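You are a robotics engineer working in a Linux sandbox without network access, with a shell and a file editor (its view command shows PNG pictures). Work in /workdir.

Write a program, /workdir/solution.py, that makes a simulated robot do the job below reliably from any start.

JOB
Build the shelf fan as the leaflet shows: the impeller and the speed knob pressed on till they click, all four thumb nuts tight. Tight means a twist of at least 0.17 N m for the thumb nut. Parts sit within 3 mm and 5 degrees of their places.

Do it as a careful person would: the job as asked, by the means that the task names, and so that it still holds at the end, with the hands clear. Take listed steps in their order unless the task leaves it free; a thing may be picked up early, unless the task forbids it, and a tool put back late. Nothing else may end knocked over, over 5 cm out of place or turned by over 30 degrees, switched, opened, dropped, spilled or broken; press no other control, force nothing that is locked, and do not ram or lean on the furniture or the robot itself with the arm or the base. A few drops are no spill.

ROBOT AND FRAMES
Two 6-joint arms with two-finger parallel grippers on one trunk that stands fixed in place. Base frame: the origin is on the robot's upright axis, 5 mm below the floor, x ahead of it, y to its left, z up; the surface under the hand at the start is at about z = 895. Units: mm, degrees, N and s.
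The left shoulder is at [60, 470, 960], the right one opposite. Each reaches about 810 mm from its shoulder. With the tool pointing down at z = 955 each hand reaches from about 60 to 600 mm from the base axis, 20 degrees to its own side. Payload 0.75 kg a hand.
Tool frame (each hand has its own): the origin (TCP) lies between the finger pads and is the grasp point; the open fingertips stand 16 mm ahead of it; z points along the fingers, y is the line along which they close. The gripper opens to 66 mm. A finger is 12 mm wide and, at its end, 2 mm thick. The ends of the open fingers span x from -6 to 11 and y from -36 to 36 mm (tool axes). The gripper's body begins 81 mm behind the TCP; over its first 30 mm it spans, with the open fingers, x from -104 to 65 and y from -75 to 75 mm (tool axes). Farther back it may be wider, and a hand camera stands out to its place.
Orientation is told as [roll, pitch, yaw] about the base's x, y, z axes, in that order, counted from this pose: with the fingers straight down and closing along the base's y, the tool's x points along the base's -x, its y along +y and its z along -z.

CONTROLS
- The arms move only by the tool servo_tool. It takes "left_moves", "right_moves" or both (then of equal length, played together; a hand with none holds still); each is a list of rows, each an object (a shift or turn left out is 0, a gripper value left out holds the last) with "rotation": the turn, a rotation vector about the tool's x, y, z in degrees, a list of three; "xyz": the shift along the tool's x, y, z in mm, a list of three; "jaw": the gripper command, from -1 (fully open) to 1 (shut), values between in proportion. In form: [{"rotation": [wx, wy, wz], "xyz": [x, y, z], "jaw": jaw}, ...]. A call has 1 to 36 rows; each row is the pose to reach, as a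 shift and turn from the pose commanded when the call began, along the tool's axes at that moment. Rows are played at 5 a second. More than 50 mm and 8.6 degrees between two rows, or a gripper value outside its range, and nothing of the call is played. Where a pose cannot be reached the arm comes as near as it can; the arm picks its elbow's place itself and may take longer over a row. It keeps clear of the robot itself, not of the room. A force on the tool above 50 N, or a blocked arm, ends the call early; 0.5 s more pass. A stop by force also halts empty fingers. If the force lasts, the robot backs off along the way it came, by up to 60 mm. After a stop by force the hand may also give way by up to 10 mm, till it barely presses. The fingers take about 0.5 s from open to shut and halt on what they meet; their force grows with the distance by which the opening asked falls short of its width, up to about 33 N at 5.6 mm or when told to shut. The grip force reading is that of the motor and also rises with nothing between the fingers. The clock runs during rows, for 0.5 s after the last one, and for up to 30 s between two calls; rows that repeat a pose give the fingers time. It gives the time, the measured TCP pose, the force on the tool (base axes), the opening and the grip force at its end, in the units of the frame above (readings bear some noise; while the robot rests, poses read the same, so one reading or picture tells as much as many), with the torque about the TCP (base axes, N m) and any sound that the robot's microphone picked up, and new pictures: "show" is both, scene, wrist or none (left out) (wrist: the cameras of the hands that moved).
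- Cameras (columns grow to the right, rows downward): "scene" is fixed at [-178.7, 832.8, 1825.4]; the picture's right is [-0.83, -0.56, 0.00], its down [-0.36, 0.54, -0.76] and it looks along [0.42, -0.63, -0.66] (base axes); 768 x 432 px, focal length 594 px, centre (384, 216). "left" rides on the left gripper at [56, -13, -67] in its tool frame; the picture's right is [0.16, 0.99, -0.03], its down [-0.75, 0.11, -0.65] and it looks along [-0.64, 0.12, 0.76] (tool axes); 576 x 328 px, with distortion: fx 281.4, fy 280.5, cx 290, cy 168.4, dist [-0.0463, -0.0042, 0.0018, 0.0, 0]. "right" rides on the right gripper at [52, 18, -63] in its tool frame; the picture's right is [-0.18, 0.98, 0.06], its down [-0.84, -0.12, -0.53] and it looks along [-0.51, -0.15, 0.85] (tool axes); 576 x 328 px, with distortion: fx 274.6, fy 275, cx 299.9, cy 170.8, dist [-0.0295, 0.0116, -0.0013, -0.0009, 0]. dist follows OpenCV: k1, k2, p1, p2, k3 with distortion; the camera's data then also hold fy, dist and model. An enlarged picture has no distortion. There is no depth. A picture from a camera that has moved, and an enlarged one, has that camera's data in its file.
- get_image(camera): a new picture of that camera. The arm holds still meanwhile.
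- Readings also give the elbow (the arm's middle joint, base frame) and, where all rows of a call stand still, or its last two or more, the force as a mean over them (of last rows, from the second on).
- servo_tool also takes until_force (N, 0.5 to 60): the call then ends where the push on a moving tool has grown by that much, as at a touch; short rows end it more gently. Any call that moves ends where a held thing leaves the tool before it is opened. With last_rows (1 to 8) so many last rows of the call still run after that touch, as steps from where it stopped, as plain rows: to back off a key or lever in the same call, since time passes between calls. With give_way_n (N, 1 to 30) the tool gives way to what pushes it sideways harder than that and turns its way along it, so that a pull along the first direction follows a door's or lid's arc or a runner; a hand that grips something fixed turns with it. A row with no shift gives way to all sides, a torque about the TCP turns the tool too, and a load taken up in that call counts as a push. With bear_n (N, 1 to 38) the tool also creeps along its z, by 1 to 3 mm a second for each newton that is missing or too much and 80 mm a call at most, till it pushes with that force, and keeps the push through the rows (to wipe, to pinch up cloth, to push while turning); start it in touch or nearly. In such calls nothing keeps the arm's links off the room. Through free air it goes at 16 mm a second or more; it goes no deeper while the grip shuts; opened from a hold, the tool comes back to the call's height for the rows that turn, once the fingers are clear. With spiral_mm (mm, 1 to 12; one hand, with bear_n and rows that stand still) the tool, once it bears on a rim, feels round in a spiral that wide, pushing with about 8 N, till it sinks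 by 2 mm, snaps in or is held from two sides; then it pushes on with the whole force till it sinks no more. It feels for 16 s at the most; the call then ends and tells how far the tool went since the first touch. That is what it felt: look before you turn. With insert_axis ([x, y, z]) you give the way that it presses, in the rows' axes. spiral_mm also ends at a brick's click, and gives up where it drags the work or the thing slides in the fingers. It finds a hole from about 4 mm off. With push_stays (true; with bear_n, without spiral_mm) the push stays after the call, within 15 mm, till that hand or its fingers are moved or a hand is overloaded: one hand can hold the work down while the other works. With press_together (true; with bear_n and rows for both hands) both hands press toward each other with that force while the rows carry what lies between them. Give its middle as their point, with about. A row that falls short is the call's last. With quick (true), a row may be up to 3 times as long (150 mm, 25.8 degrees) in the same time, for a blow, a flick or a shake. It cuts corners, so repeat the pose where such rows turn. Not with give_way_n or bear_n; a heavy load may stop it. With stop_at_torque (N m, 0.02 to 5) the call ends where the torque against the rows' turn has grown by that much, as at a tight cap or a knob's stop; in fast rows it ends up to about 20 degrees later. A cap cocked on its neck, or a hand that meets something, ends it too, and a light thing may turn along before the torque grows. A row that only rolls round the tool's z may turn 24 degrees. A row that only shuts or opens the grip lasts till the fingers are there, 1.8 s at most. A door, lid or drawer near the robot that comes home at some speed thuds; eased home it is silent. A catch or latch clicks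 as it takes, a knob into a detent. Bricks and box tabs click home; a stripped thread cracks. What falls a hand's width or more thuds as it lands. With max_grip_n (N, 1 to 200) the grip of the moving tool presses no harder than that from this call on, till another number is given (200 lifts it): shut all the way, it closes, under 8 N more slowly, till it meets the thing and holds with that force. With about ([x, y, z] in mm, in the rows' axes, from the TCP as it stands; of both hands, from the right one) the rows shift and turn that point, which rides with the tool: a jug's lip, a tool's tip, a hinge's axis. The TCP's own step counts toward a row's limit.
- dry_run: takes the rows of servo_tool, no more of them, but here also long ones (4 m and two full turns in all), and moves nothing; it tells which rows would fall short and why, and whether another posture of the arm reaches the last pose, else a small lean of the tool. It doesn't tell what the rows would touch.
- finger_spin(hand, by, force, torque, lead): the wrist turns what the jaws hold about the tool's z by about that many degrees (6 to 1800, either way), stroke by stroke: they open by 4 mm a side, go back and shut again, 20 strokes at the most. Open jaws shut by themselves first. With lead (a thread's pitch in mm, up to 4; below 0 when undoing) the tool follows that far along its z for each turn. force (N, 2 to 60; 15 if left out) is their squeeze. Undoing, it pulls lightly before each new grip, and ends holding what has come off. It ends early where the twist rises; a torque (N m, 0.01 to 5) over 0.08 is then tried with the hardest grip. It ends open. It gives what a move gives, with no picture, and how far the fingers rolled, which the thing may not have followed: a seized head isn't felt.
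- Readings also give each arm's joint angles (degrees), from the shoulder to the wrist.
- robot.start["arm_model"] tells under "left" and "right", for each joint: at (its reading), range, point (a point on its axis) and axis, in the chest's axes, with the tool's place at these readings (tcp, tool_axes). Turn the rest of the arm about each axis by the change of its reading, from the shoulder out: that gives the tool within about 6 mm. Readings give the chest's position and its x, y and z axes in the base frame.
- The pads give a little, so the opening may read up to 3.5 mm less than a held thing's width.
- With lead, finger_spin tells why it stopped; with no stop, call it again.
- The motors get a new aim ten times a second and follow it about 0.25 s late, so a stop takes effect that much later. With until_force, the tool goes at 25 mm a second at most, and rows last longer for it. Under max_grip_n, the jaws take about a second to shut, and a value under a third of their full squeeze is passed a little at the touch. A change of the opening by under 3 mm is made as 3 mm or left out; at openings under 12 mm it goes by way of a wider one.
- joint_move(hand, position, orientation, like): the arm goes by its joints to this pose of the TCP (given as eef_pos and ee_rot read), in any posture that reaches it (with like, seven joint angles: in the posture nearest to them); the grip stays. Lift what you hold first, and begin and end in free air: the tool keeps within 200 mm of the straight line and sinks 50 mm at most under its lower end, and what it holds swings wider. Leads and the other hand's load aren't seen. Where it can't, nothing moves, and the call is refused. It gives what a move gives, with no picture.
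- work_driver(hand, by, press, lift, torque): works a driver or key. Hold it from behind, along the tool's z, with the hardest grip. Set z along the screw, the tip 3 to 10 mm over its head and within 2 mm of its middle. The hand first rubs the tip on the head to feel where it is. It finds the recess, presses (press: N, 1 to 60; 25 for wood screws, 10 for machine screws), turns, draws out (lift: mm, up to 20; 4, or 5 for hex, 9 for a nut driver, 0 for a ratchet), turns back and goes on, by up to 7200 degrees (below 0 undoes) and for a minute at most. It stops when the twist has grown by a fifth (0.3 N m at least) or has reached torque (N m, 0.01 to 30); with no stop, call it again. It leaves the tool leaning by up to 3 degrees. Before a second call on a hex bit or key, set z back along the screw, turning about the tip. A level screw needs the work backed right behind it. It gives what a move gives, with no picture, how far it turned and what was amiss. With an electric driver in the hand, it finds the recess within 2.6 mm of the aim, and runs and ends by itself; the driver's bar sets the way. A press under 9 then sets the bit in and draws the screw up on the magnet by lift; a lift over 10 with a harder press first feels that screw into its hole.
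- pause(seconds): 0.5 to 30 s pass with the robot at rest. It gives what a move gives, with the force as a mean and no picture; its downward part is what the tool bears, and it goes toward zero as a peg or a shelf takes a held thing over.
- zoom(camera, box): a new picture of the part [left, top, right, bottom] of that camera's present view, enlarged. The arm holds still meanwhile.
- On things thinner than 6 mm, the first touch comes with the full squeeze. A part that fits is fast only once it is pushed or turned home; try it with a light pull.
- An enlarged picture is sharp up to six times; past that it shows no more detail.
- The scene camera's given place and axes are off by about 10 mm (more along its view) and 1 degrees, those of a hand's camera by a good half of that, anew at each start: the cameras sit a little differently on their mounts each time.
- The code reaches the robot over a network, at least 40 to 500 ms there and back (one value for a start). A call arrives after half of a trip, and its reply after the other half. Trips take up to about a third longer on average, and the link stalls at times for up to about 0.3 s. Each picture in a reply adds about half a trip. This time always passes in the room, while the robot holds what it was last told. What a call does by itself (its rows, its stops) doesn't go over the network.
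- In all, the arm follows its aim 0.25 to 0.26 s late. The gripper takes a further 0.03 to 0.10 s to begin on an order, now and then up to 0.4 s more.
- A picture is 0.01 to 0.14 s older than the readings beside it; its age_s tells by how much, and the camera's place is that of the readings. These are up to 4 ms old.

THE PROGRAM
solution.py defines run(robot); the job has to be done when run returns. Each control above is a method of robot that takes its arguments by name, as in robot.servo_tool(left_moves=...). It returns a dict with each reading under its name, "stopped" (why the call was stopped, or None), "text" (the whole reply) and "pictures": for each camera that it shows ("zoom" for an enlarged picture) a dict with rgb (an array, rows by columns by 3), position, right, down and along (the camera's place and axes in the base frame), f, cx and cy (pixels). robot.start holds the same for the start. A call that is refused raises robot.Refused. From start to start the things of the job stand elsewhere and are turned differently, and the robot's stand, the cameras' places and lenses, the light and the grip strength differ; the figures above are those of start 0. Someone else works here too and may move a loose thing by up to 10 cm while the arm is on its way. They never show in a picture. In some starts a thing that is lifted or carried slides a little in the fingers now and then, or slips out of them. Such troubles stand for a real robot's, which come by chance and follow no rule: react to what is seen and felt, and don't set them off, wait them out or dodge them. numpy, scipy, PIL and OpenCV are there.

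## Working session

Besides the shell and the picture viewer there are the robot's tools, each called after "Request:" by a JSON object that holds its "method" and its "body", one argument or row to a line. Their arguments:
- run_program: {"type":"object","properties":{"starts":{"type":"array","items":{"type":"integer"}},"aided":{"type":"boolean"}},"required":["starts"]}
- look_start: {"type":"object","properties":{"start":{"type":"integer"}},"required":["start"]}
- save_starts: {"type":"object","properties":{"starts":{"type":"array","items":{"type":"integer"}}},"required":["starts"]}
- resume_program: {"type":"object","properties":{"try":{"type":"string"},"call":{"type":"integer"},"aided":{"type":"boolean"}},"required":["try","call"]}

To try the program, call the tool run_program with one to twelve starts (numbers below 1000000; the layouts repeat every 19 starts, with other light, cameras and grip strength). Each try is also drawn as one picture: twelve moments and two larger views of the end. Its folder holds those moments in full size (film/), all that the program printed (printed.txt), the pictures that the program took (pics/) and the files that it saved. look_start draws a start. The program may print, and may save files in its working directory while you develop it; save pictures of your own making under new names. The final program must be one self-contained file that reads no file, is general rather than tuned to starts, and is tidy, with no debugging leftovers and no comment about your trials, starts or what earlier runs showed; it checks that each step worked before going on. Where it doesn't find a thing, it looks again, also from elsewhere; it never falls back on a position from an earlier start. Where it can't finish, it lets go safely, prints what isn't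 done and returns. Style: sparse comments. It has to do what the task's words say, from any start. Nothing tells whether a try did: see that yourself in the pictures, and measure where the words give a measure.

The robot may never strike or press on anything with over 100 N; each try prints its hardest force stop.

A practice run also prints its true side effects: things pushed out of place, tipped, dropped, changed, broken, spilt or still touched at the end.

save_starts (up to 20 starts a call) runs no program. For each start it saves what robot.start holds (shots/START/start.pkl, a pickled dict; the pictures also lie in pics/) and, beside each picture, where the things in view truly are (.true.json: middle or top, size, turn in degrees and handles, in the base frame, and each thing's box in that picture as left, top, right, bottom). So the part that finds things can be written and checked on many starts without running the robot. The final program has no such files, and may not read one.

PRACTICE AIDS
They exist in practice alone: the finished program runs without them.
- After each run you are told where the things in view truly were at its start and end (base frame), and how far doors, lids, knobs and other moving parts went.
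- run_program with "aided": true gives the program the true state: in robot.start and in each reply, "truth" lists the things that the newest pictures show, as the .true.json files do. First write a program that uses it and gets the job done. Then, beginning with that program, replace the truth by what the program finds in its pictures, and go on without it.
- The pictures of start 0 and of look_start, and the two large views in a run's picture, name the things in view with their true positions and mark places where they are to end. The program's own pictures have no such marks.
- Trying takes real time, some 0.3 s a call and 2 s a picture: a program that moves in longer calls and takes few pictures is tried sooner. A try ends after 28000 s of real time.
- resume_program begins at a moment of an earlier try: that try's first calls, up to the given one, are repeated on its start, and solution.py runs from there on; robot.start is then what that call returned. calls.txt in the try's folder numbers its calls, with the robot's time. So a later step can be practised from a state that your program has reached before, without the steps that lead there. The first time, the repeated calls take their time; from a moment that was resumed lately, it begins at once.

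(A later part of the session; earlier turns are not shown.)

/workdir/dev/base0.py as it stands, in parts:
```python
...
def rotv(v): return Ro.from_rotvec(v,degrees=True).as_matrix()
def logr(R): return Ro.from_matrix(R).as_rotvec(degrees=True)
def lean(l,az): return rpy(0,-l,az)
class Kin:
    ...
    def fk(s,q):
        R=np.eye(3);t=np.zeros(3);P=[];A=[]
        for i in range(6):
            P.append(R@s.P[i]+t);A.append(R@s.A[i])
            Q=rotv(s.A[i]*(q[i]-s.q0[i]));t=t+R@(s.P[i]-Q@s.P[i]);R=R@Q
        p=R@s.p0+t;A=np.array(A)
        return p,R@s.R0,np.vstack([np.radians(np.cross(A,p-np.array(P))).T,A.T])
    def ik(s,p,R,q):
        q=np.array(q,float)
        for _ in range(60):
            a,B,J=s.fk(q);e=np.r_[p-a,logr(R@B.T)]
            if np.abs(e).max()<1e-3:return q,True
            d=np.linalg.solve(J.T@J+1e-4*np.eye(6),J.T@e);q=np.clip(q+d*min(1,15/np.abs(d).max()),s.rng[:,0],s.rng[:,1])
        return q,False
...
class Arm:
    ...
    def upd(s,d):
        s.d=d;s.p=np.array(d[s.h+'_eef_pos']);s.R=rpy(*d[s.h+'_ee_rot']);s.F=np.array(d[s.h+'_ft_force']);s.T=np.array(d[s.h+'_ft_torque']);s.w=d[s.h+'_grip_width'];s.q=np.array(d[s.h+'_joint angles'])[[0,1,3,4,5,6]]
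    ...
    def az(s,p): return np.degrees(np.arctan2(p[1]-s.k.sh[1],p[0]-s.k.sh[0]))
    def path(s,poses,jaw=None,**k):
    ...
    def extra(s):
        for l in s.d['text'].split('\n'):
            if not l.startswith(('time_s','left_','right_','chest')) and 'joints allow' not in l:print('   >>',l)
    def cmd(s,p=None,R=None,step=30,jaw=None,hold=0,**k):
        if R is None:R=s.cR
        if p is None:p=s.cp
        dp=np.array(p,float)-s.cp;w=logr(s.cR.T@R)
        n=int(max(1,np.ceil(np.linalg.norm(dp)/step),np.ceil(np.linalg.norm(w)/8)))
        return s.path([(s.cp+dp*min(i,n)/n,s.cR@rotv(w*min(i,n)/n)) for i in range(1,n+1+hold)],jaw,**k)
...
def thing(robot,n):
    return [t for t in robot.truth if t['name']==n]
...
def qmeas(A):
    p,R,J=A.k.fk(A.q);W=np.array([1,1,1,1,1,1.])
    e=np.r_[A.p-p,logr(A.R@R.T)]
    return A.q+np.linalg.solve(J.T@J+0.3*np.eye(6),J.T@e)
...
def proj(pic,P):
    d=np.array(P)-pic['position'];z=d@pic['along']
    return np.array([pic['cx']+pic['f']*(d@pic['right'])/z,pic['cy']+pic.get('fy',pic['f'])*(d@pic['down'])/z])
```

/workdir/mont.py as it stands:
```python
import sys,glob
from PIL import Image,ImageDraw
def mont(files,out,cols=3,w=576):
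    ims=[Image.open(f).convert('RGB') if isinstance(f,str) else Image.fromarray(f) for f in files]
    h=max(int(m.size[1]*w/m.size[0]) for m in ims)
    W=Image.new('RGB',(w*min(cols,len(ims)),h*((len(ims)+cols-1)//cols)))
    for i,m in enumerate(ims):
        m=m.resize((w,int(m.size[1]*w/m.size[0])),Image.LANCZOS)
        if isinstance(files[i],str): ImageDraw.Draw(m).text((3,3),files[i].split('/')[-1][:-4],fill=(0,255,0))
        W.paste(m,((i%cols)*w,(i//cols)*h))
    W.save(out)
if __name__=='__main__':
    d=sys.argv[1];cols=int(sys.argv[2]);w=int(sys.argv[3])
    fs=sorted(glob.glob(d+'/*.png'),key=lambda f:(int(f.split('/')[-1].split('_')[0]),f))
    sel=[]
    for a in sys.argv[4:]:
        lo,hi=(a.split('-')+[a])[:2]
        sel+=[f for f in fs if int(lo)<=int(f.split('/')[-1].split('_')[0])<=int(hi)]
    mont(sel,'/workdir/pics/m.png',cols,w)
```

```bash
cd /workdir; d=$(ls -d runs/*|tail -1); echo $d; python3 mont.py $d/pics 3 576 1-999; cut -c1-170 $d/printed.txt | head -45
```

```text
runs/005_start7
    0 [-1.42  3.08  5.05] [-0.47  0.63  0.17 -0.09 -0.06 -0.63] [0.3  0.38 0.17 0.2  0.1  0.2 ] [-0.47 -0.9  -0.5  -0.2  -0.16 -0.63]
    1 [-0.42  0.38  0.05] [-0.02  0.16 -0.2  -0.11  0.22  0.43] [ 0.3   0.54 -0.03  0.2   0.1   0.2 ] [-0.49 -0.9  -0.5  -0.33  0.06 -0.21]
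    2 [-0.72 -0.72 -2.35] [ 0.11 -0.29 -0.09 -0.11 -0.21  0.17] [ 0.3   0.26 -0.03  0.2  -0.11  0.37] [-0.39 -0.9  -0.59 -0.45  0.06 -0.21]
    3 [-0.32 -0.42  1.15] [-0.06  0.25 -0.1   0.19  0.03 -0.25] [ 0.24  0.26 -0.03  0.2  -0.11  0.12] [-0.39 -0.65 -0.71 -0.26  0.1  -0.21]
    4 [-0.82  1.18  1.35] [-0.04  0.24 -0.05 -0.33  0.04 -0.13] [ 0.24  0.51 -0.03 -0.13 -0.11  0.12] [-0.45 -0.65 -0.75 -0.26  0.1  -0.36]
    5 [ 1.38 -0.52 -0.05] [ 0.16 -0.18  0.22  0.   -0.03  0.2 ] [ 0.24  0.34 -0.03 -0.13 -0.11  0.12] [-0.29 -0.65 -0.53 -0.26  0.1  -0.16]
    6 [ 0.88 -0.62 -0.35] [ 0.14 -0.18  0.16 -0.   -0.09  0.09] [ 0.4   0.34  0.13 -0.13 -0.11  0.23] [-0.29 -0.85 -0.53 -0.26  0.1  -0.16]
    7 [-0.42  0.18  1.65] [-0.05  0.24  0.02 -0.01 -0.06 -0.  ] [ 0.35  0.34  0.15 -0.13 -0.11  0.23] [-0.29 -0.61 -0.53 -0.26  0.02 -0.16]
7 [-0.42  0.18  1.65]
7 [-0.2  -1.08  0.02]
7 [-0.44  0.32 -0.56]
7 [-0.11  1.2   0.08]
7 [-0.04 -0.3  -0.38]
    0 [0.85 0.12 0.35] [ 0.04 -0.26  0.4   0.   -0.33 -0.23] [ 0.38  0.42  0.53 -0.4  -0.03  0.26] [-0.21 -0.94 -0.6  -0.34 -0.43  0.02]
    1 [-0.55 -0.28 -0.75] [ 0.    0.22 -0.42 -0.    0.4  -0.25] [ 0.38  0.42  0.11 -0.4  -0.03  0.26] [-0.21 -0.73 -0.6  -0.34 -0.02 -0.25]
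    2 [ 0.35 -0.08  0.15] [ 0.03 -0.03  0.07  0.   -0.02 -0.13] [ 0.38  0.39  0.11 -0.4  -0.05  0.26] [-0.21 -0.73 -0.52 -0.34 -0.02 -0.4 ]
3 [ 0.35 -0.08  0.15]
6 [-0.3   0.06  0.03]
7 [ 0.15 -0.52 -0.08]
2 [ 0.31 -0.1   0.22]
7 [ 0.21  1.49 -0.6 ]
7 [ 0.37  0.47 -0.81]
7 [ 0.27  0.05 -0.76]
    0 [-0.42 -2.84  4.4 ] [ 0.16  0.45  0.16  0.1  -0.7  -0.35] [ 0.23 -0.12  0.18 -0.32 -0.32 -0.19] [-0.27 -0.67  0.1  -0.17 -0.89  0.05]
    1 [ 1.68 -0.94  3.3 ] [ 0.1   0.18  0.15  0.27  0.18 -0.34] [ 0.33  0.06  0.34 -0.32 -0.32 -0.19] [-0.27 -0.67  0.1  -0.05 -0.71 -0.32]
    2 [ 0.88 -0.64  1.6 ] [ 0.11  0.08  0.1  -0.01  0.03  0.18] [ 0.46  0.14  0.44 -0.34 -0.29 -0.19] [-0.27 -0.67  0.1  -0.05 -0.71 -0.13]
    3 [-0.32  0.66  1.  ] [-0.06  0.04  0.07 -0.02  0.    0.2 ] [ 0.4   0.18  0.54 -0.34 -0.29  0.03] [-0.27 -0.67  0.1  -0.05 -0.71 -0.13]
    4 [-0.32  0.46 -1.7 ] [-0.1  -0.15 -0.01  0.16 -0.04  0.14] [-0.37  0.03  0.53 -0.34 -0.29  0.19] [-0.27 -0.67  0.1  -0.04 -0.71 -0.13]
    5 [ 0.38  0.46 -2.  ] [-0.   -0.16 -0.12 -0.02  0.27  0.16] [-0.37  0.03  0.19 -0.36 -0.29  0.37] [-0.28 -0.85  0.1  -0.04 -0.23 -0.13]
    6 [-0.52 -0.74 -2.8 ] [ 0.03 -0.15 -0.11 -0.03 -0.25  0.18] [-0.37  0.03  0.19 -0.36 -0.53  0.57] [-0.29 -1.02 -0.03 -0.04 -0.23 -0.13]
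    7 [ 0.18 -1.24 -2.4 ] [ 0.01 -0.13 -0.1   0.34 -0.17 -0.45] [-0.33  0.03  0.19 -0.36 -0.53  0.12] [-0.29 -1.16 -0.16  0.14 -0.4  -0.13]
7 [ 0.18 -1.24 -2.4 ]
7 [ 0.25 -0.43  0.17]
7 [-0.07 -0.33  1.25]
7 [ 0.96  0.34 -0.44]
7 [0.3  0.2  2.68]
    0 [-0.04  0.04 -0.25] [-0.05 -0.08  0.13  0.16 -0.18 -0.15] [ 0.05  0.07  0.14 -0.05 -0.36  0.15] [-0.16 -1.21 -0.16  0.07 -0.46 -0.11]
1 [-0.04  0.04 -0.25]
7 [-0.62 -0.5  -1.3 ]
7 [-0.38  0.92 -1.91]
7 [-1.63  1.41  2.56]
4 [ 0.22  0.31 -0.13]
7 [-0.4  -0.55 -1.59]
7 [ 1.87 -1.97  0.34]
 t 178.3 cmd [ 400. -300. 1000.] err [ 1.3  2.3 -4. ] rot [0.24 0.44 0.1 ] F [3.2 2.3 1.3] T [ 0.01 -0.06 -0.07] w 66.1
```

View /workdir/pics/m.png

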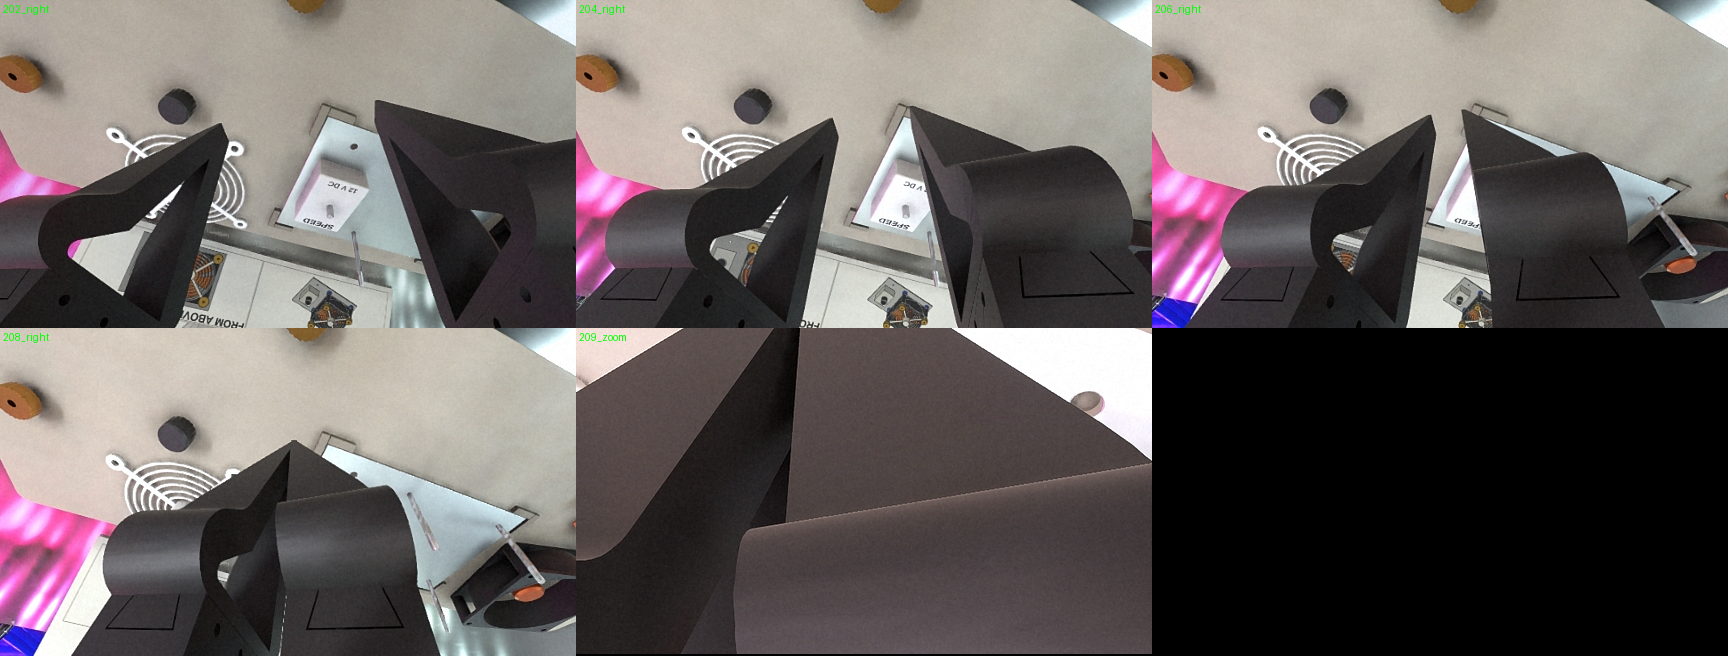

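```bash
cd /workdir; cat dev/base0.py > solution.py; cat >> solution.py <<'EOF'
def main(robot):
    rng=np.random.default_rng(0)
    R=A=Arm(robot,'right')
    R.cmd([330,-250,1080]);
    D=np.array([.4,1.,.7,.3,.3,.4])
    pats={'d1':[a*(-1)**i for i,a in enumerate(np.linspace(2,.4,14))]+[0],
          'd2':[a*(-1)**i for i,a in enumerate(np.linspace(1.5,.4,8)) for _ in(0,1)]+[0],
          'one':[-2,-2,-1,0,.4,.7,.9,1,1],
          'oneneg':[2,2,1,0,-.4,-.7,-.9,-1,-1],
          'oneslow':[-2,-2,-1,0]+list(np.linspace(.1,1,12))+[1]}
    for c,l in (([520,-100,1030],35),([400,-300,1000],0)):
        c=np.array(c,float);R0=lean(l,A.az(c));A.cmd(c,R0)
        for n,pat in pats.items():
            E=[];Q=[]
            for i in range(10):
                p=c+rng.uniform(-3,3,3);qt,_=A.k.ik(p,R0,A.q)
                A.path([A.k.fk(qt+D*a)[:2] for a in pat])
                E.append(A.p-p);Q.append(qmeas(A)-qt)
            print(n,np.mean(E,0),np.std(E,0),np.mean(Q,0),np.std(Q,0))
EOF
```

```text
(no output)
```

Request:
{"method": "run_program", "body": {
  "starts": [7],
  "aided": true
}}

```text
start 7: the program crashed; ended at 4 s after 3 calls; force stops 0; side effects: none; picture: runs/006_start7/film.png
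truly, at the start (base frame, mm): fan frame middle [538.0, 15.0, 916.0], turned 6.0 degrees; finger guard middle [537.0, -383.0, 906.0], turned 8.0 degrees; spacer middle [545.0, 137.0, 903.0], turned 15.0 degrees; spacer middle [467.0, 243.0, 895.0], turned -132.0 degrees; spacer middle [553.0, 108.0, 903.0], turned 179.0 degrees; spacer middle [533.0, 186.0, 903.0], turned -50.0 degrees; fan impeller middle [404.0, 25.0, 912.0], turned -44.0 degrees; thumb nut middle [353.0, -307.0, 905.0], turned 123.0 degrees; thumb nut middle [326.0, -338.0, 905.0], turned -178.0 degrees; thumb nut middle [355.0, -481.0, 905.0], turned -159.0 degrees; thumb nut middle [450.0, -499.0, 905.0], turned 20.0 degrees; speed knob middle [448.0, -383.0, 906.0], turned -53.0 degrees; shelf fan kit board middle [474.0, -169.0, 896.0], turned -96.0 degrees; wall plate middle [509.0, -173.0, 930.0], turned -96.0 degrees
truly, at the end (base frame, mm): fan frame middle [538.0, 15.0, 916.0], turned 6.0 degrees; finger guard middle [537.0, -383.0, 906.0], turned 8.0 degrees; spacer middle [545.0, 137.0, 903.0], turned 15.0 degrees; spacer middle [467.0, 243.0, 895.0], turned -132.0 degrees; spacer middle [553.0, 108.0, 903.0], turned 179.0 degrees; spacer middle [533.0, 186.0, 903.0], turned -50.0 degrees; fan impeller middle [404.0, 25.0, 912.0], turned -44.0 degrees; thumb nut middle [353.0, -307.0, 905.0], turned 123.0 degrees; thumb nut middle [326.0, -338.0, 905.0], turned -178.0 degrees; thumb nut middle [355.0, -481.0, 905.0], turned -159.0 degrees; thumb nut middle [450.0, -499.0, 905.0], turned 20.0 degrees; speed knob middle [448.0, -383.0, 906.0], turned -53.0 degrees; shelf fan kit board middle [474.0, -169.0, 896.0], turned -96.0 degrees; wall plate middle [509.0, -173.0, 930.0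], turned -96.0 degrees; fan leaflet middle [744.0, -301.0, 1022.0], turned -100.0 degrees
Traceback (most recent call last):
  File "solution.py", line 75, in run
    try: main(robot)
         ~~~~^^^^^^^
  File "solution.py", line 125, in main
    A.path([A.k.fk(qt+D*a)[:2] for a in pat])
    ~~~~~~^^^^^^^^^^^^^^^^^^^^^^^^^^^^^^^^^^^
  File "solution.py", line 55, in path
    d=s.rows(rows,**k);s.cp,s.cR=poses[-1]
  File "solution.py", line 49, in rows
    d=s.r.servo_tool(**{s.h+'_moves':rows},**k);s.upd(d);return d
  File "solution.py", line 35, in f
    d=getattr(s.r,n)(**k)
Refused: row 2 steps farther than a row can; nothing moved
```

```bash
cd /workdir; sed -i 's/D=np.array(\[.4,1.,.7,.3,.3,.4\])/D=np.array([.4,.9,-.6,.3,.3,-.3])/' solution.py
```

```text
(no output)
```

Request:
{"method": "run_program", "body": {
  "starts": [7],
  "aided": true
}}

```text
start 7: the program ran to its end; ended at 337 s after 103 calls; force stops 0; side effects: none; picture: runs/007_start7/film.png
truly, at the start (base frame, mm): fan frame middle [538.0, 15.0, 916.0], turned 6.0 degrees; finger guard middle [537.0, -383.0, 906.0], turned 8.0 degrees; spacer middle [545.0, 137.0, 903.0], turned 15.0 degrees; spacer middle [467.0, 243.0, 895.0], turned -132.0 degrees; spacer middle [553.0, 108.0, 903.0], turned 179.0 degrees; spacer middle [533.0, 186.0, 903.0], turned -50.0 degrees; fan impeller middle [404.0, 25.0, 912.0], turned -44.0 degrees; thumb nut middle [353.0, -307.0, 905.0], turned 123.0 degrees; thumb nut middle [326.0, -338.0, 905.0], turned -178.0 degrees; thumb nut middle [355.0, -481.0, 905.0], turned -159.0 degrees; thumb nut middle [450.0, -499.0, 905.0], turned 20.0 degrees; speed knob middle [448.0, -383.0, 906.0], turned -53.0 degrees; shelf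 fan kit board middle [474.0, -169.0, 896.0], turned -96.0 degrees; wall plate middle [509.0, -173.0, 930.0], turned -96.0 degrees
truly, at the end (base frame, mm): fan frame middle [538.0, 15.0, 916.0], turned 6.0 degrees; finger guard middle [537.0, -383.0, 906.0], turned 8.0 degrees; spacer middle [545.0, 137.0, 903.0], turned 15.0 degrees; spacer middle [467.0, 243.0, 895.0], turned -132.0 degrees; spacer middle [553.0, 108.0, 903.0], turned 179.0 degrees; spacer middle [533.0, 186.0, 903.0], turned -50.0 degrees; fan impeller middle [404.0, 25.0, 912.0], turned -44.0 degrees; thumb nut middle [353.0, -307.0, 905.0], turned 123.0 degrees; thumb nut middle [326.0, -338.0, 905.0], turned -178.0 degrees; thumb nut middle [355.0, -481.0, 905.0], turned -159.0 degrees; thumb nut middle [450.0, -499.0, 905.0], turned 20.0 degrees; speed knob middle [448.0, -383.0, 906.0], turned -53.0 degrees; wall plate middle [509.0, -173.0, 930.0], turned -96.0 degrees; shelf fan kit board middle [474.0, -169.0, 896.0], turned -96.0 degrees; fan leaflet middle [744.0, -301.0, 1022.0], turned -100.0 degrees
d1 [-0.54  0.49 -8.33] [0.79 0.43 1.8 ] [-0.    0.74  0.01  0.28  0.33 -0.11] [0.06 0.09 0.28 0.17 0.19 0.13]
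d2 [ 0.06  0.01 -7.6 ] [0.82 0.93 1.03] [-0.08  0.73 -0.1   0.27  0.39 -0.13] [0.1  0.12 0.16 0.07 0.15 0.08]
one [-0.99  1.   -7.62] [0.4  0.37 0.42] [ 0.04  0.73 -0.13  0.36  0.49 -0.04] [0.05 0.14 0.24 0.11 0.21 0.14]
oneneg [ 1.1  -1.13 -6.8 ] [0.46 0.58 0.46] [-0.13  0.65 -0.06 -0.07  0.28 -0.02] [0.08 0.11 0.19 0.22 0.17 0.18]
oneslow [-1.02  1.21 -7.63] [0.39 0.55 0.42] [ 0.03  0.76 -0.17  0.47  0.5  -0.28] [0.04 0.13 0.22 0.14 0.23 0.14]
d1 [-0.48 -0.27 -2.46] [0.84 0.67 0.58] [-0.18  0.27  0.13  0.33  0.05 -0.27] [0.08 0.09 0.15 0.05 0.13 0.08]
d2 [-0.48 -0.2  -2.7 ] [0.76 0.5  0.64] [-0.18  0.27  0.18  0.35 -0.03 -0.33] [0.09 0.13 0.13 0.07 0.1  0.09]
one [-0.93  0.81 -3.55] [0.37 0.33 0.34] [-0.06  0.49  0.06  0.46  0.15 -0.22] [0.07 0.07 0.08 0.11 0.14 0.14]
oneneg [-0.09 -1.11 -1.22] [0.32 0.64 0.38] [-0.21 -0.05  0.31  0.12 -0.24 -0.24] [0.09 0.11 0.16 0.1  0.13 0.13]
oneslow [-0.69  0.9  -3.44] [0.21 0.28 0.43] [-0.09  0.59 -0.08  0.49  0.29 -0.33] [0.09 0.08 0.08 0.13 0.08 0.12]
```

```bash
cd /workdir; cat > bp.py <<'EOF'
import json,numpy as np
np.set_printoptions(precision=1,suppress=True)
def bp(f,uv,z):
    c=json.load(open(f));d=np.array(c['along'])+np.array(c['right'])*(uv[0]-c['cx'])/c['f']+np.array(c['down'])*(uv[1]-c['cy'])/c['f']
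    return np.array(c['position'])+d*(z-c['position'][2])/d[2]
f='runs/003_start0/pics/027_zoom.json'
H=np.array([bp(f,u,938) for u in ((332,74),(150,198),(342,326),(523,193))]);print(H,H.mean(0),np.linalg.norm(H-np.roll(H,1,0),axis=1))
off=H.mean(0)-[362,34,938]
print('stud',bp(f,(145,26),964)-off,bp(f,(149,142),906)-off)
f='runs/003_start0/pics/025_zoom.json'
print('stud',bp(f,(505,116),964)-off,bp(f,(308,22),964)-off,'holes',bp(f,(588,162),906)-off,bp(f,(399,72),906)-off)
for z in(920,925,930):print('box',[bp(f,u,z)-off for u in ((402,74),(464,21),(582,85),(520,141),(490,74))])
EOF
python3 bp.py
```

```text
[[405.1 -44.7 938. ]
 [421.6  52.4 938. ]
 [324.5  69.6 938. ]
 [307.8 -27.1 938. ]] [364.7  12.5 938. ] [98.8 98.6 98.5 98.1]
stud [460.3  18.5 964. ] [460.   19.4 906. ]
stud [460.3  18.5 964. ] [559.1  14.3 964. ] holes [458.7 -32.8 906. ] [556.8 -36.7 906. ]
box [array([543.7, -22.7, 920. ]), array([543.7, -65. , 920. ]), array([478.8, -57.6, 920. ]), array([478.9, -14.8, 920. ]), array([514. , -42.7, 920. ])]
box [array([539.7, -17.9, 925. ]), array([539.7, -60. , 925. ]), array([475.1, -52.6, 925. ]), array([475.2, -10. , 925. ]), array([510.1, -37.7, 925. ])]
box [array([535.7, -13.1, 930. ]), array([535.7, -54.9, 930. ]), array([471.5, -47.6, 930. ]), array([471.6,  -5.2, 930. ]), array([506.3, -32.7, 930. ])]
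```

```bash
cd /workdir; cat >> dev/base0.py <<'EOF'
DB=np.array([.4,.9,-.6,.3,.3,-.3])
def fine(A,p,R=None,n=3,tol=.6):
    if R is None:R=A.tR
    A.tR=R;p=np.array(p,float)
    if not hasattr(A,'bias'):A.bias=np.array([0,0,-5.])
    if np.linalg.norm(p-A.p)>15:A.cmd(p+[0,0,10],R)
    for i in range(n):
        qt,ok=A.k.ik(p-A.bias,R,A.q)
        A.path([A.k.fk(qt+DB*a)[:2] for a in(-1,-1.6,-1.6,-1,0,.4,.7,.9,1,1)])
        e=A.p-p;A.bias=A.bias+e*(1 if i==0 else .7)
        if np.linalg.norm(e)<tol:break
def near(robot,n,p):
    return min(thing(robot,n),key=lambda t:np.linalg.norm(np.array(t['centre'])-p))
def tr(robot,n,A,s=''):
    t=near(robot,n,A.p);print(s,n,t['centre'],'yaw',t['yaw'],'tilt',t['tilt'],'rel',t['centre']-A.p,'F',A.F,'Tz',A.T[2],'w',A.w,'t',A.d['time_s']);return np.array(t['centre'])
def stud(robot,u,v):
    t=thing(robot,'wall plate')[0];a=np.radians(t['yaw']);k=t['size'][0]/210
    return np.array([t['centre'][0]+k*(u*np.cos(a)-v*np.sin(a)),t['centre'][1]+k*(u*np.sin(a)+v*np.cos(a)),t['foot_top_z'][1]])
EOF
cat dev/base0.py > solution.py; cat >> solution.py <<'EOF'
def main(robot):
    A=Arm(robot,'right');S=stud(robot,20,-52.5);print(S)
    A.cmd([330,-250,1080]);
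    c=np.array([353,-307,905.]);R0=lean(0,A.az(c))
    fine(A,c+[0,0,40],R0,n=2);robot.get_image(camera='right')
    fine(A,c+[0,0,16],R0,n=1);robot.get_image(camera='right');tr(robot,'thumb nut',A)
    A.cmd(jaw=1,hold=3);robot.get_image(camera='right');tr(robot,'thumb nut',A)
    robot.zoom(camera='scene',box=(np.tile(proj(robot.start['pictures']['scene'],A.p),2)+[-64,-36,64,36]).tolist())
    A.cmd(A.cp+[0,0,90]);tr(robot,'thumb nut',A)
    R0=lean(0,A.az(S));fine(A,S+[0,0,40],R0,n=1);robot.get_image(camera='right')
    for i in range(3):
        c=tr(robot,'thumb nut',A);fine(A,A.p+S+[0,0,11]-c,n=1)
    robot.get_image(camera='right');tr(robot,'thumb nut',A)
    for i in range(6):
        A.cmd(A.cp+[0,0,-3],step=1);tr(robot,'thumb nut',A)
    robot.get_image(camera='right')
    for i in range(4):
        A.cmd(R=A.cR@rotv([0,0,30]));tr(robot,'thumb nut',A)
    for i in range(4):
        d=robot.finger_spin(hand='right',by=360,lead=1.5);A.upd(d);A.extra();tr(robot,'thumb nut',A)
    robot.get_image(camera='right')
EOF
cat > last.sh <<'EOF'
d=$(ls -d runs/*|tail -1); echo $d; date; python3 mont.py $d/pics ${1:-3} ${2:-512} ${3:-1-9999}; cut -c1-${5:-260} $d/printed.txt | head -${4:-60}
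EOF
```

```text
(no output)
```

Request:
{"method": "run_program", "body": {
  "starts": [7],
  "aided": true
}}

```text
start 7: the program ran to its end; ended at 321 s after 35 calls; force stops 0; side effects: none; picture: runs/008_start7/film.png
truly, at the start (base frame, mm): fan frame middle [538.0, 15.0, 916.0], turned 6.0 degrees; finger guard middle [537.0, -383.0, 906.0], turned 8.0 degrees; spacer middle [545.0, 137.0, 903.0], turned 15.0 degrees; spacer middle [467.0, 243.0, 895.0], turned -132.0 degrees; spacer middle [553.0, 108.0, 903.0], turned 179.0 degrees; spacer middle [533.0, 186.0, 903.0], turned -50.0 degrees; fan impeller middle [404.0, 25.0, 912.0], turned -44.0 degrees; thumb nut middle [353.0, -307.0, 905.0], turned 123.0 degrees; thumb nut middle [326.0, -338.0, 905.0], turned -178.0 degrees; thumb nut middle [355.0, -481.0, 905.0], turned -159.0 degrees; thumb nut middle [450.0, -499.0, 905.0], turned 20.0 degrees; speed knob middle [448.0, -383.0, 906.0], turned -53.0 degrees; shelf fan kit board middle [474.0, -169.0, 896.0], turned -96.0 degrees; wall plate middle [509.0, -173.0, 930.0], turned -96.0 degrees
truly, at the end (base frame, mm): fan frame middle [538.0, 15.0, 916.0], turned 6.0 degrees; finger guard middle [538.0, -383.0, 906.0], turned 8.0 degrees; spacer middle [545.0, 137.0, 903.0], turned 15.0 degrees; spacer middle [467.0, 243.0, 895.0], turned -132.0 degrees; spacer middle [553.0, 108.0, 903.0], turned 179.0 degrees; spacer middle [533.0, 186.0, 903.0], turned -50.0 degrees; fan impeller middle [404.0, 25.0, 912.0], turned -44.0 degrees; thumb nut middle [454.0, -185.0, 963.0], turned 22.0 degrees; thumb nut middle [326.0, -337.0, 905.0], turned -178.0 degrees; thumb nut middle [355.0, -481.0, 905.0],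 turned -159.0 degrees; thumb nut middle [450.0, -499.0, 905.0], turned 20.0 degrees; speed knob middle [448.0, -383.0, 906.0], turned -53.0 degrees; shelf fan kit board middle [474.0, -169.0, 896.0], turned -96.0 degrees; wall plate middle [508.0, -173.0, 930.0], turned -96.0 degrees; fan leaflet middle [744.0, -301.0, 1022.0], turned -100.0 degrees
w 66.1 t 11.8
 thumb nut [352.0, -307.0, 905.0] yaw 123.0 tilt 0 rel [ -1.3  -0.1 -16.9] F [-2.6 -0.9  0.4] Tz -0.03 w 23.8 t 13.8
 thumb nut [353.0, -307.0, 986.0] yaw 123.0 tilt 1 rel [ -0.7   0.5 -18. ] F [-0.1  0.7 -2.4] Tz -0.05 w 23.8 t 15.4
 thumb nut [456.0, -188.0, 985.0] yaw 130.0 tilt 0 rel [ -0.3   0.1 -17.1] F [-4.5 -3.1 -0.8] Tz 0.0 w 23.8 t 19.8
 thumb nut [455.0, -186.0, 974.0] yaw 130.0 tilt 0 rel [  0.    0.3 -17.3] F [-4.4 -2.6 -1.5] Tz -0.05 w 23.8 t 22.6
 thumb nut [454.0, -188.0, 976.0] yaw 130.0 tilt 0 rel [ -0.5   0.6 -17.6] F [-3.1 -2.8 -1.4] Tz 0.0 w 23.8 t 25.2
 thumb nut [455.0, -187.0, 975.0] yaw 130.0 tilt 1 rel [  0.1   0.  -17.1] F [-4.6 -2.1 -1.8] Tz 0.01 w 23.8 t 27.8
 thumb nut [457.0, -185.0, 975.0] yaw 130.0 tilt 0 rel [  0.    0.7 -16.8] F [ 1.1 -0.6  0.9] Tz -0.04 w 23.8 t 29.2
 thumb nut [457.0, -185.0, 972.0] yaw 130.0 tilt 0 rel [  0.1   0.6 -17.2] F [0.7 1.1 1.7] Tz -0.06 w 23.8 t 30.4
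 thumb nut [456.0, -185.0, 970.0] yaw 130.0 tilt 0 rel [ -0.3   0.5 -16.8] F [0.9 0.8 2.1] Tz -0.05 w 23.8 t 31.6
 thumb nut [455.0, -185.0, 967.0] yaw 130.0 tilt 0 rel [ -0.7   0.1 -17.6] F [-1.2 -0.9  1.8] Tz -0.03 w 23.8 t 32.8
 thumb nut [455.0, -185.0, 966.0] yaw 130.0 tilt 0 rel [ -0.6   0.2 -16.8] F [ 0.2 -1.3 10.8] Tz -0.05 w 23.8 t 34.1
 thumb nut [455.0, -185.0, 966.0] yaw 130.0 tilt 0 rel [ -0.6   0.2 -16.7] F [-0.4 -1.  12. ] Tz -0.06 w 23.8 t 35.3
 thumb nut [455.0, -185.0, 966.0] yaw 101.0 tilt 0 rel [ -0.5   0.1 -16.7] F [-2.1 -1.1  8.7] Tz 0.05 w 23.8 t 36.9
 thumb nut [455.0, -185.0, 965.0] yaw 71.0 tilt 0 rel [ -0.6   0.  -17.7] F [-2.3 -2.2  7.6] Tz 0.04 w 23.8 t 38.3
 thumb nut [455.0, -185.0, 965.0] yaw 41.0 tilt 0 rel [ -0.8   0.  -17.5] F [-0.8 -0.8 10.8] Tz 0.11 w 23.8 t 39.7
 thumb nut [455.0, -185.0, 965.0] yaw 11.0 tilt 0 rel [ -0.8  -0.1 -17.3] F [-1.2 -1.6 11.6] Tz 0.09 w 23.8 t 41.1
   >> fingers rolled: 118.0
   >> strokes: 3
 thumb nut [455.0, -185.0, 965.0] yaw -106.0 tilt 0 rel [-0.7  0.8 -9. ] F [ 3.8  2.6 -0.1] Tz 0.06 w 66.1 t 100.0
   >> fingers rolled: 305.0
   >> strokes: 4
 thumb nut [454.0, -185.0, 964.0] yaw -47.0 tilt 0 rel [-0.4  1.9  2.1] F [-0.1 -0.1  0.4] Tz 0.05 w 65.9 t 174.8
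   >> fingers rolled: 220.0
   >> strokes: 8
 thumb nut [456.0, -185.0, 964.0] yaw 21.0 tilt 0 rel [-1.1 -2.6 14.5] F [0.1 0.4 1.3] Tz 0.01 w 66.1 t 278.1
   >> fingers rolled: 360.0
   >> strokes: 3
 thumb nut [454.0, -185.0, 963.0] yaw 22.0 tilt 0 rel [ 1.7  0.8 11.9] F [-3.7 -3.  -0.9] Tz 0.05 w 66.1 t 320.6
```

```bash
cd /workdir; bash last.sh 3 512 1-999 18
```

```text
runs/008_start7
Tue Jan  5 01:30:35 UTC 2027
[ 454.7 -187.4  964. ]
 thumb nut [353.0, -307.0, 905.0] yaw 123.0 tilt 0 rel [  0.1   0.1 -16.7] F [-3.  -1.4  0. ] Tz -0.03 w 66.1 t 11.8
 thumb nut [352.0, -307.0, 905.0] yaw 123.0 tilt 0 rel [ -1.3  -0.1 -16.9] F [-2.6 -0.9  0.4] Tz -0.03 w 23.8 t 13.8
 thumb nut [353.0, -307.0, 986.0] yaw 123.0 tilt 1 rel [ -0.7   0.5 -18. ] F [-0.1  0.7 -2.4] Tz -0.05 w 23.8 t 15.4
 thumb nut [456.0, -188.0, 985.0] yaw 130.0 tilt 0 rel [ -0.3   0.1 -17.1] F [-4.5 -3.1 -0.8] Tz 0.0 w 23.8 t 19.8
 thumb nut [455.0, -186.0, 974.0] yaw 130.0 tilt 0 rel [  0.    0.3 -17.3] F [-4.4 -2.6 -1.5] Tz -0.05 w 23.8 t 22.6
 thumb nut [454.0, -188.0, 976.0] yaw 130.0 tilt 0 rel [ -0.5   0.6 -17.6] F [-3.1 -2.8 -1.4] Tz 0.0 w 23.8 t 25.2
 thumb nut [455.0, -187.0, 975.0] yaw 130.0 tilt 1 rel [  0.1   0.  -17.1] F [-4.6 -2.1 -1.8] Tz 0.01 w 23.8 t 27.8
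 thumb nut [457.0, -185.0, 975.0] yaw 130.0 tilt 0 rel [  0.    0.7 -16.8] F [ 1.1 -0.6  0.9] Tz -0.04 w 23.8 t 29.2
 thumb nut [457.0, -185.0, 972.0] yaw 130.0 tilt 0 rel [  0.1   0.6 -17.2] F [0.7 1.1 1.7] Tz -0.06 w 23.8 t 30.4
 thumb nut [456.0, -185.0, 970.0] yaw 130.0 tilt 0 rel [ -0.3   0.5 -16.8] F [0.9 0.8 2.1] Tz -0.05 w 23.8 t 31.6
 thumb nut [455.0, -185.0, 967.0] yaw 130.0 tilt 0 rel [ -0.7   0.1 -17.6] F [-1.2 -0.9  1.8] Tz -0.03 w 23.8 t 32.8
 thumb nut [455.0, -185.0, 966.0] yaw 130.0 tilt 0 rel [ -0.6   0.2 -16.8] F [ 0.2 -1.3 10.8] Tz -0.05 w 23.8 t 34.1
 thumb nut [455.0, -185.0, 966.0] yaw 130.0 tilt 0 rel [ -0.6   0.2 -16.7] F [-0.4 -1.  12. ] Tz -0.06 w 23.8 t 35.3
 thumb nut [455.0, -185.0, 966.0] yaw 101.0 tilt 0 rel [ -0.5   0.1 -16.7] F [-2.1 -1.1  8.7] Tz 0.05 w 23.8 t 36.9
 thumb nut [455.0, -185.0, 965.0] yaw 71.0 tilt 0 rel [ -0.6   0.  -17.7] F [-2.3 -2.2  7.6] Tz 0.04 w 23.8 t 38.3
 thumb nut [455.0, -185.0, 965.0] yaw 41.0 tilt 0 rel [ -0.8   0.  -17.5] F [-0.8 -0.8 10.8] Tz 0.11 w 23.8 t 39.7
 thumb nut [455.0, -185.0, 965.0] yaw 11.0 tilt 0 rel [ -0.8  -0.1 -17.3] F [-1.2 -1.6 11.6] Tz 0.09 w 23.8 t 41.1
```

View /workdir/pics/m.png

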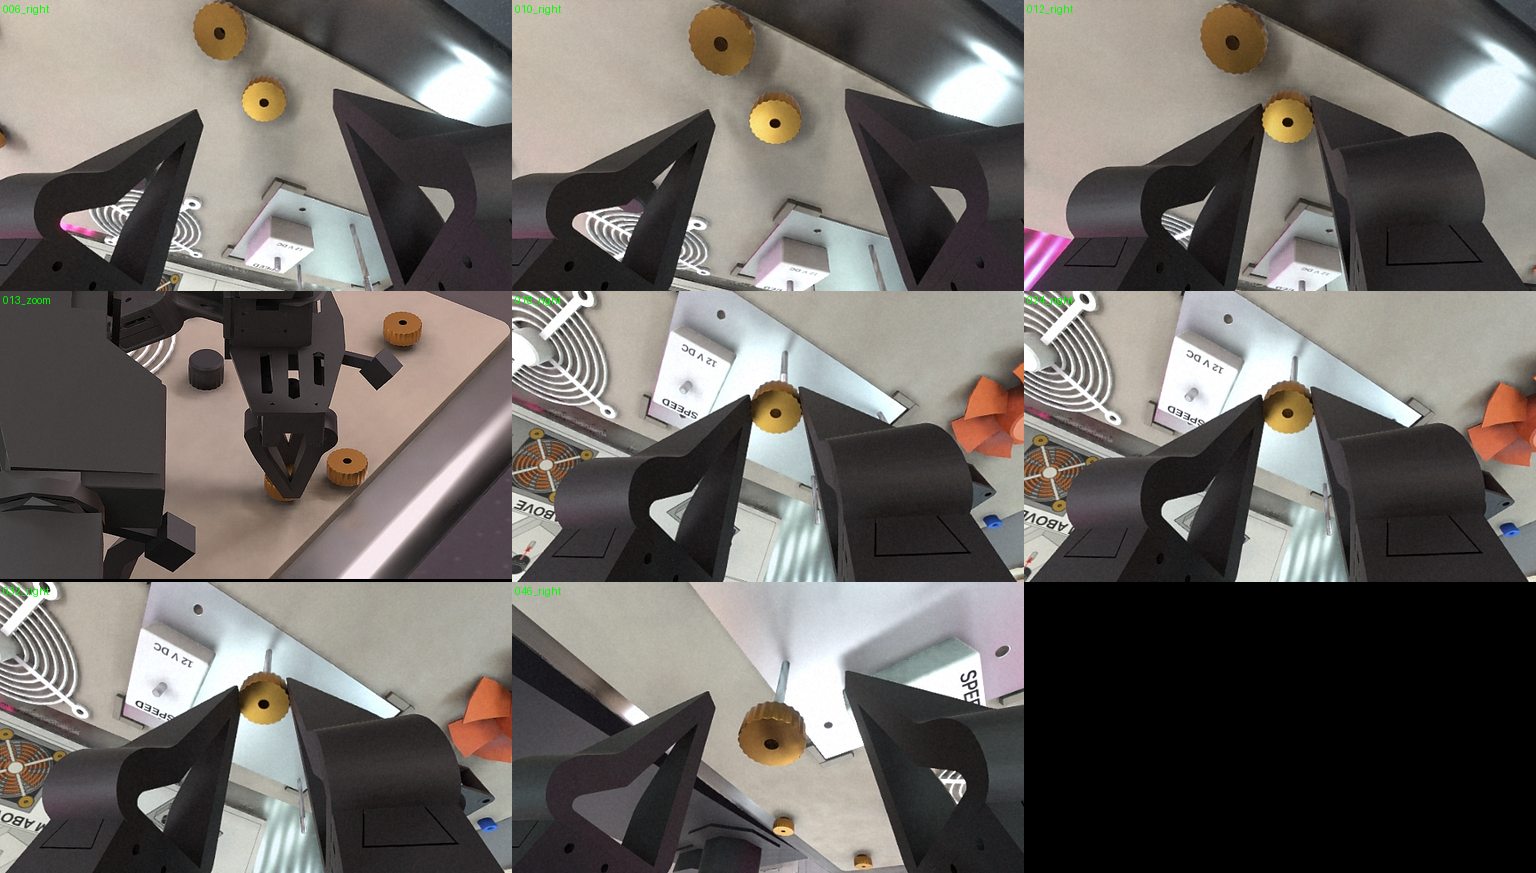

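```bash
cd /workdir; cat dev/base0.py > solution.py; cat >> solution.py <<'EOF'
def main(robot):
    rng=np.random.default_rng(1);V=[]
    L=Arm(robot,'left');R=Arm(robot,'right');C=stud(robot,-20,0)
    def snap(A,tag,box=None):
        d=robot.get_image(camera=A.h) if box is None else robot.zoom(camera=A.h,box=box)
        V.append(dict(h=A.h,tag=tag,pic=list(d['pictures'].values())[0],p=A.p,R=A.R,q=A.q,cp=A.cp,cR=A.cR,w=A.w))
    for A,sg in((L,1),(R,-1)):A.cmd([300,400*sg,1100],lean(0,-15*sg))
    for A,sg in((L,1),(R,-1)):
        n=0
        while n<34:
            p=np.array([rng.uniform(330,520),sg*rng.uniform(-50,420),rng.uniform(1020,1110)])
            az=np.degrees(np.arctan2(C[1]-p[1],C[0]+60-p[0]))+rng.uniform(-25,25)
            Rr=rotv([0,0,az])@rotv([rng.uniform(-20,20),0,0])@lean(rng.uniform(-5,40),0)
            w=logr(A.cR.T@Rr);q=A.q;ok=True
            for t in np.linspace(0,1,8):
                q,o=A.k.ik(A.cp+(p-A.cp)*t,A.cR@rotv(w*t),q);ok=ok and o and q[2]>20 and 15<q[4]<120
                if not ok:break
            if not ok or np.linalg.norm((p-C)[:2])<60:continue
            A.cmd(p,Rr,hold=1);snap(A,'pose');n+=1
        p=np.array([400,sg*120,1050.]);A.cmd(p,lean(30,np.degrees(np.arctan2(C[1]-p[1],C[0]+60-p[0]))));q0=A.q.copy()
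        for j in range(6):
            for s in (1,-1):
                A.path([A.k.fk(q0+np.eye(6)[j]*s*a)[:2] for a in(2,4,4,2,1,0,0)]);snap(A,'back%d%+d'%(j,s))
        A.cmd([300,400*sg,1100],lean(0,-15*sg))
    pickle.dump(V,open('views.pkl','wb'))
EOF
```

```text
(no output)
```

Request:
{"method": "run_program", "body": {
  "starts": [3,17],
  "aided": true
}}

```text
start 3: the program ran to its end; ended at 225 s after 190 calls; force stops 0; side effects: none; picture: runs/009_start3/film.png
truly, at the start (base frame, mm): fan frame middle [517.0, 151.0, 924.0], turned 94.0 degrees; finger guard middle [540.0, -212.0, 914.0], turned -94.0 degrees; spacer middle [570.0, 251.0, 911.0], turned 153.0 degrees; spacer middle [565.0, 304.0, 911.0], turned -82.0 degrees; spacer middle [428.0, 277.0, 911.0], turned 132.0 degrees; spacer middle [473.0, 385.0, 904.0], turned -54.0 degrees; fan impeller middle [396.0, 137.0, 920.0], turned 59.0 degrees; thumb nut middle [393.0, -187.0, 913.0], turned 153.0 degrees; thumb nut middle [418.0, -348.0, 913.0], turned -83.0 degrees; thumb nut middle [399.0, -214.0, 913.0], turned 103.0 degrees; thumb nut middle [474.0, -338.0, 913.0], turned 76.0 degrees; speed knob middle [442.0, -195.0, 914.0], turned 23.0 degrees; shelf fan kit board middle [490.0, -28.0, 904.0], turned -84.0 degrees; wall plate middle [523.0, -25.0, 937.0], turned -84.0 degrees
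truly, at the end (base frame, mm): fan frame middle [517.0, 151.0, 924.0], turned 94.0 degrees; finger guard middle [540.0, -212.0, 914.0], turned -94.0 degrees; spacer middle [570.0, 251.0, 911.0], turned 153.0 degrees; spacer middle [565.0, 304.0, 911.0], turned -82.0 degrees; spacer middle [428.0, 277.0, 911.0], turned 132.0 degrees; spacer middle [473.0, 385.0, 904.0], turned -54.0 degrees; fan impeller middle [396.0, 137.0, 920.0], turned 59.0 degrees; thumb nut middle [393.0, -187.0, 913.0], turned 153.0 degrees; thumb nut middle [418.0, -348.0, 913.0], turned -83.0 degrees; thumb nut middle [399.0, -214.0, 913.0], turned 103.0 degrees; thumb nut middle [474.0, -338.0, 913.0], turned 76.0 degrees; speed knob middle [442.0, -195.0, 914.0], turned 23.0 degrees; misting bottle middle [576.0, 548.0, 1012.0], turned 176.0 degrees; misting bottle trigger middle [606.0, 546.0, 1082.0], turned to -0.0 degrees (shut 0.0, open 20.0); seed cloth middle [392.0, 668.0, 906.0], its own corners [[238.0, 766.0, 895.0], [260.0, 560.0, 900.0], [550.0, 585.0, 899.0], [528.0, 763.0, 902.0]], 59% lying open
truly, parts that move: misting bottle trigger turns from 0 (shut) to 20 (open) degrees: -0 at the start, -0 to -0 on the way, -0 at the end

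start 17: the program ran to its end; ended at 217 s after 190 calls; force stops 0; side effects: none; picture: runs/009_start17/film.png
truly, at the start (base frame, mm): fan frame middle [550.0, 144.0, 918.0], turned 103.0 degrees; finger guard middle [520.0, -234.0, 909.0], turned -180.0 degrees; spacer middle [534.0, 224.0, 906.0], turned 153.0 degrees; spacer middle [546.0, 345.0, 898.0], turned 15.0 degrees; spacer middle [388.0, 248.0, 906.0], turned -130.0 degrees; spacer middle [533.0, 284.0, 906.0], turned -149.0 degrees; fan impeller middle [412.0, 164.0, 914.0], turned -37.0 degrees; thumb nut middle [428.0, -278.0, 907.0], turned -52.0 degrees; thumb nut middle [531.0, -361.0, 907.0], turned 64.0 degrees; thumb nut middle [337.0, -227.0, 907.0], turned -126.0 degrees; thumb nut middle [377.0, -421.0, 900.0], turned -132.0 degrees; speed knob middle [407.0, -211.0, 909.0], turned 1.0 degrees; shelf fan kit board middle [476.0, -39.0, 899.0], turned -95.0 degrees; wall plate middle [508.0, -42.0, 932.0], turned -95.0 degrees
truly, at the end (base frame, mm): fan frame middle [550.0, 144.0, 918.0], turned 103.0 degrees; finger guard middle [520.0, -234.0, 909.0], turned -180.0 degrees; spacer middle [534.0, 224.0, 906.0], turned 153.0 degrees; spacer middle [546.0, 345.0, 898.0], turned 15.0 degrees; spacer middle [388.0, 248.0, 906.0], turned -130.0 degrees; spacer middle [533.0, 284.0, 906.0], turned -149.0 degrees; fan impeller middle [412.0, 164.0, 914.0], turned -37.0 degrees; thumb nut middle [428.0, -278.0, 907.0], turned -52.0 degrees; thumb nut middle [531.0, -361.0, 907.0], turned 64.0 degrees; thumb nut middle [337.0, -227.0, 907.0], turned -126.0 degrees; thumb nut middle [377.0, -421.0, 900.0], turned -132.0 degrees; speed knob middle [407.0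, -211.0, 909.0], turned 1.0 degrees; seed cloth middle [515.0, 663.0, 901.0], its own corners [[382.0, 789.0, 890.0], [364.0, 582.0, 895.0], [653.0, 551.0, 894.0], [667.0, 730.0, 897.0]], 59% lying open; misting bottle middle [672.0, 510.0, 1007.0], turned 165.0 degrees; misting bottle trigger middle [701.0, 502.0, 1077.0], turned to -0.0 degrees (shut 0.0, open 20.0); wall plate middle [508.0, -42.0, 932.0], turned -95.0 degrees
truly, parts that move: misting bottle trigger turns from 0 (shut) to 20 (open) degrees: -0 at the start, -0 to -0 on the way, -0 at the end
```

```bash
cd /workdir; bash last.sh 6 288 1-60 18; ls runs
```

```text
runs/009_start3
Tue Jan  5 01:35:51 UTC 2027
002_start0
003_start0
004_start0
005_start7
006_start7
007_start7
008_start7
009_start17
009_start3
```

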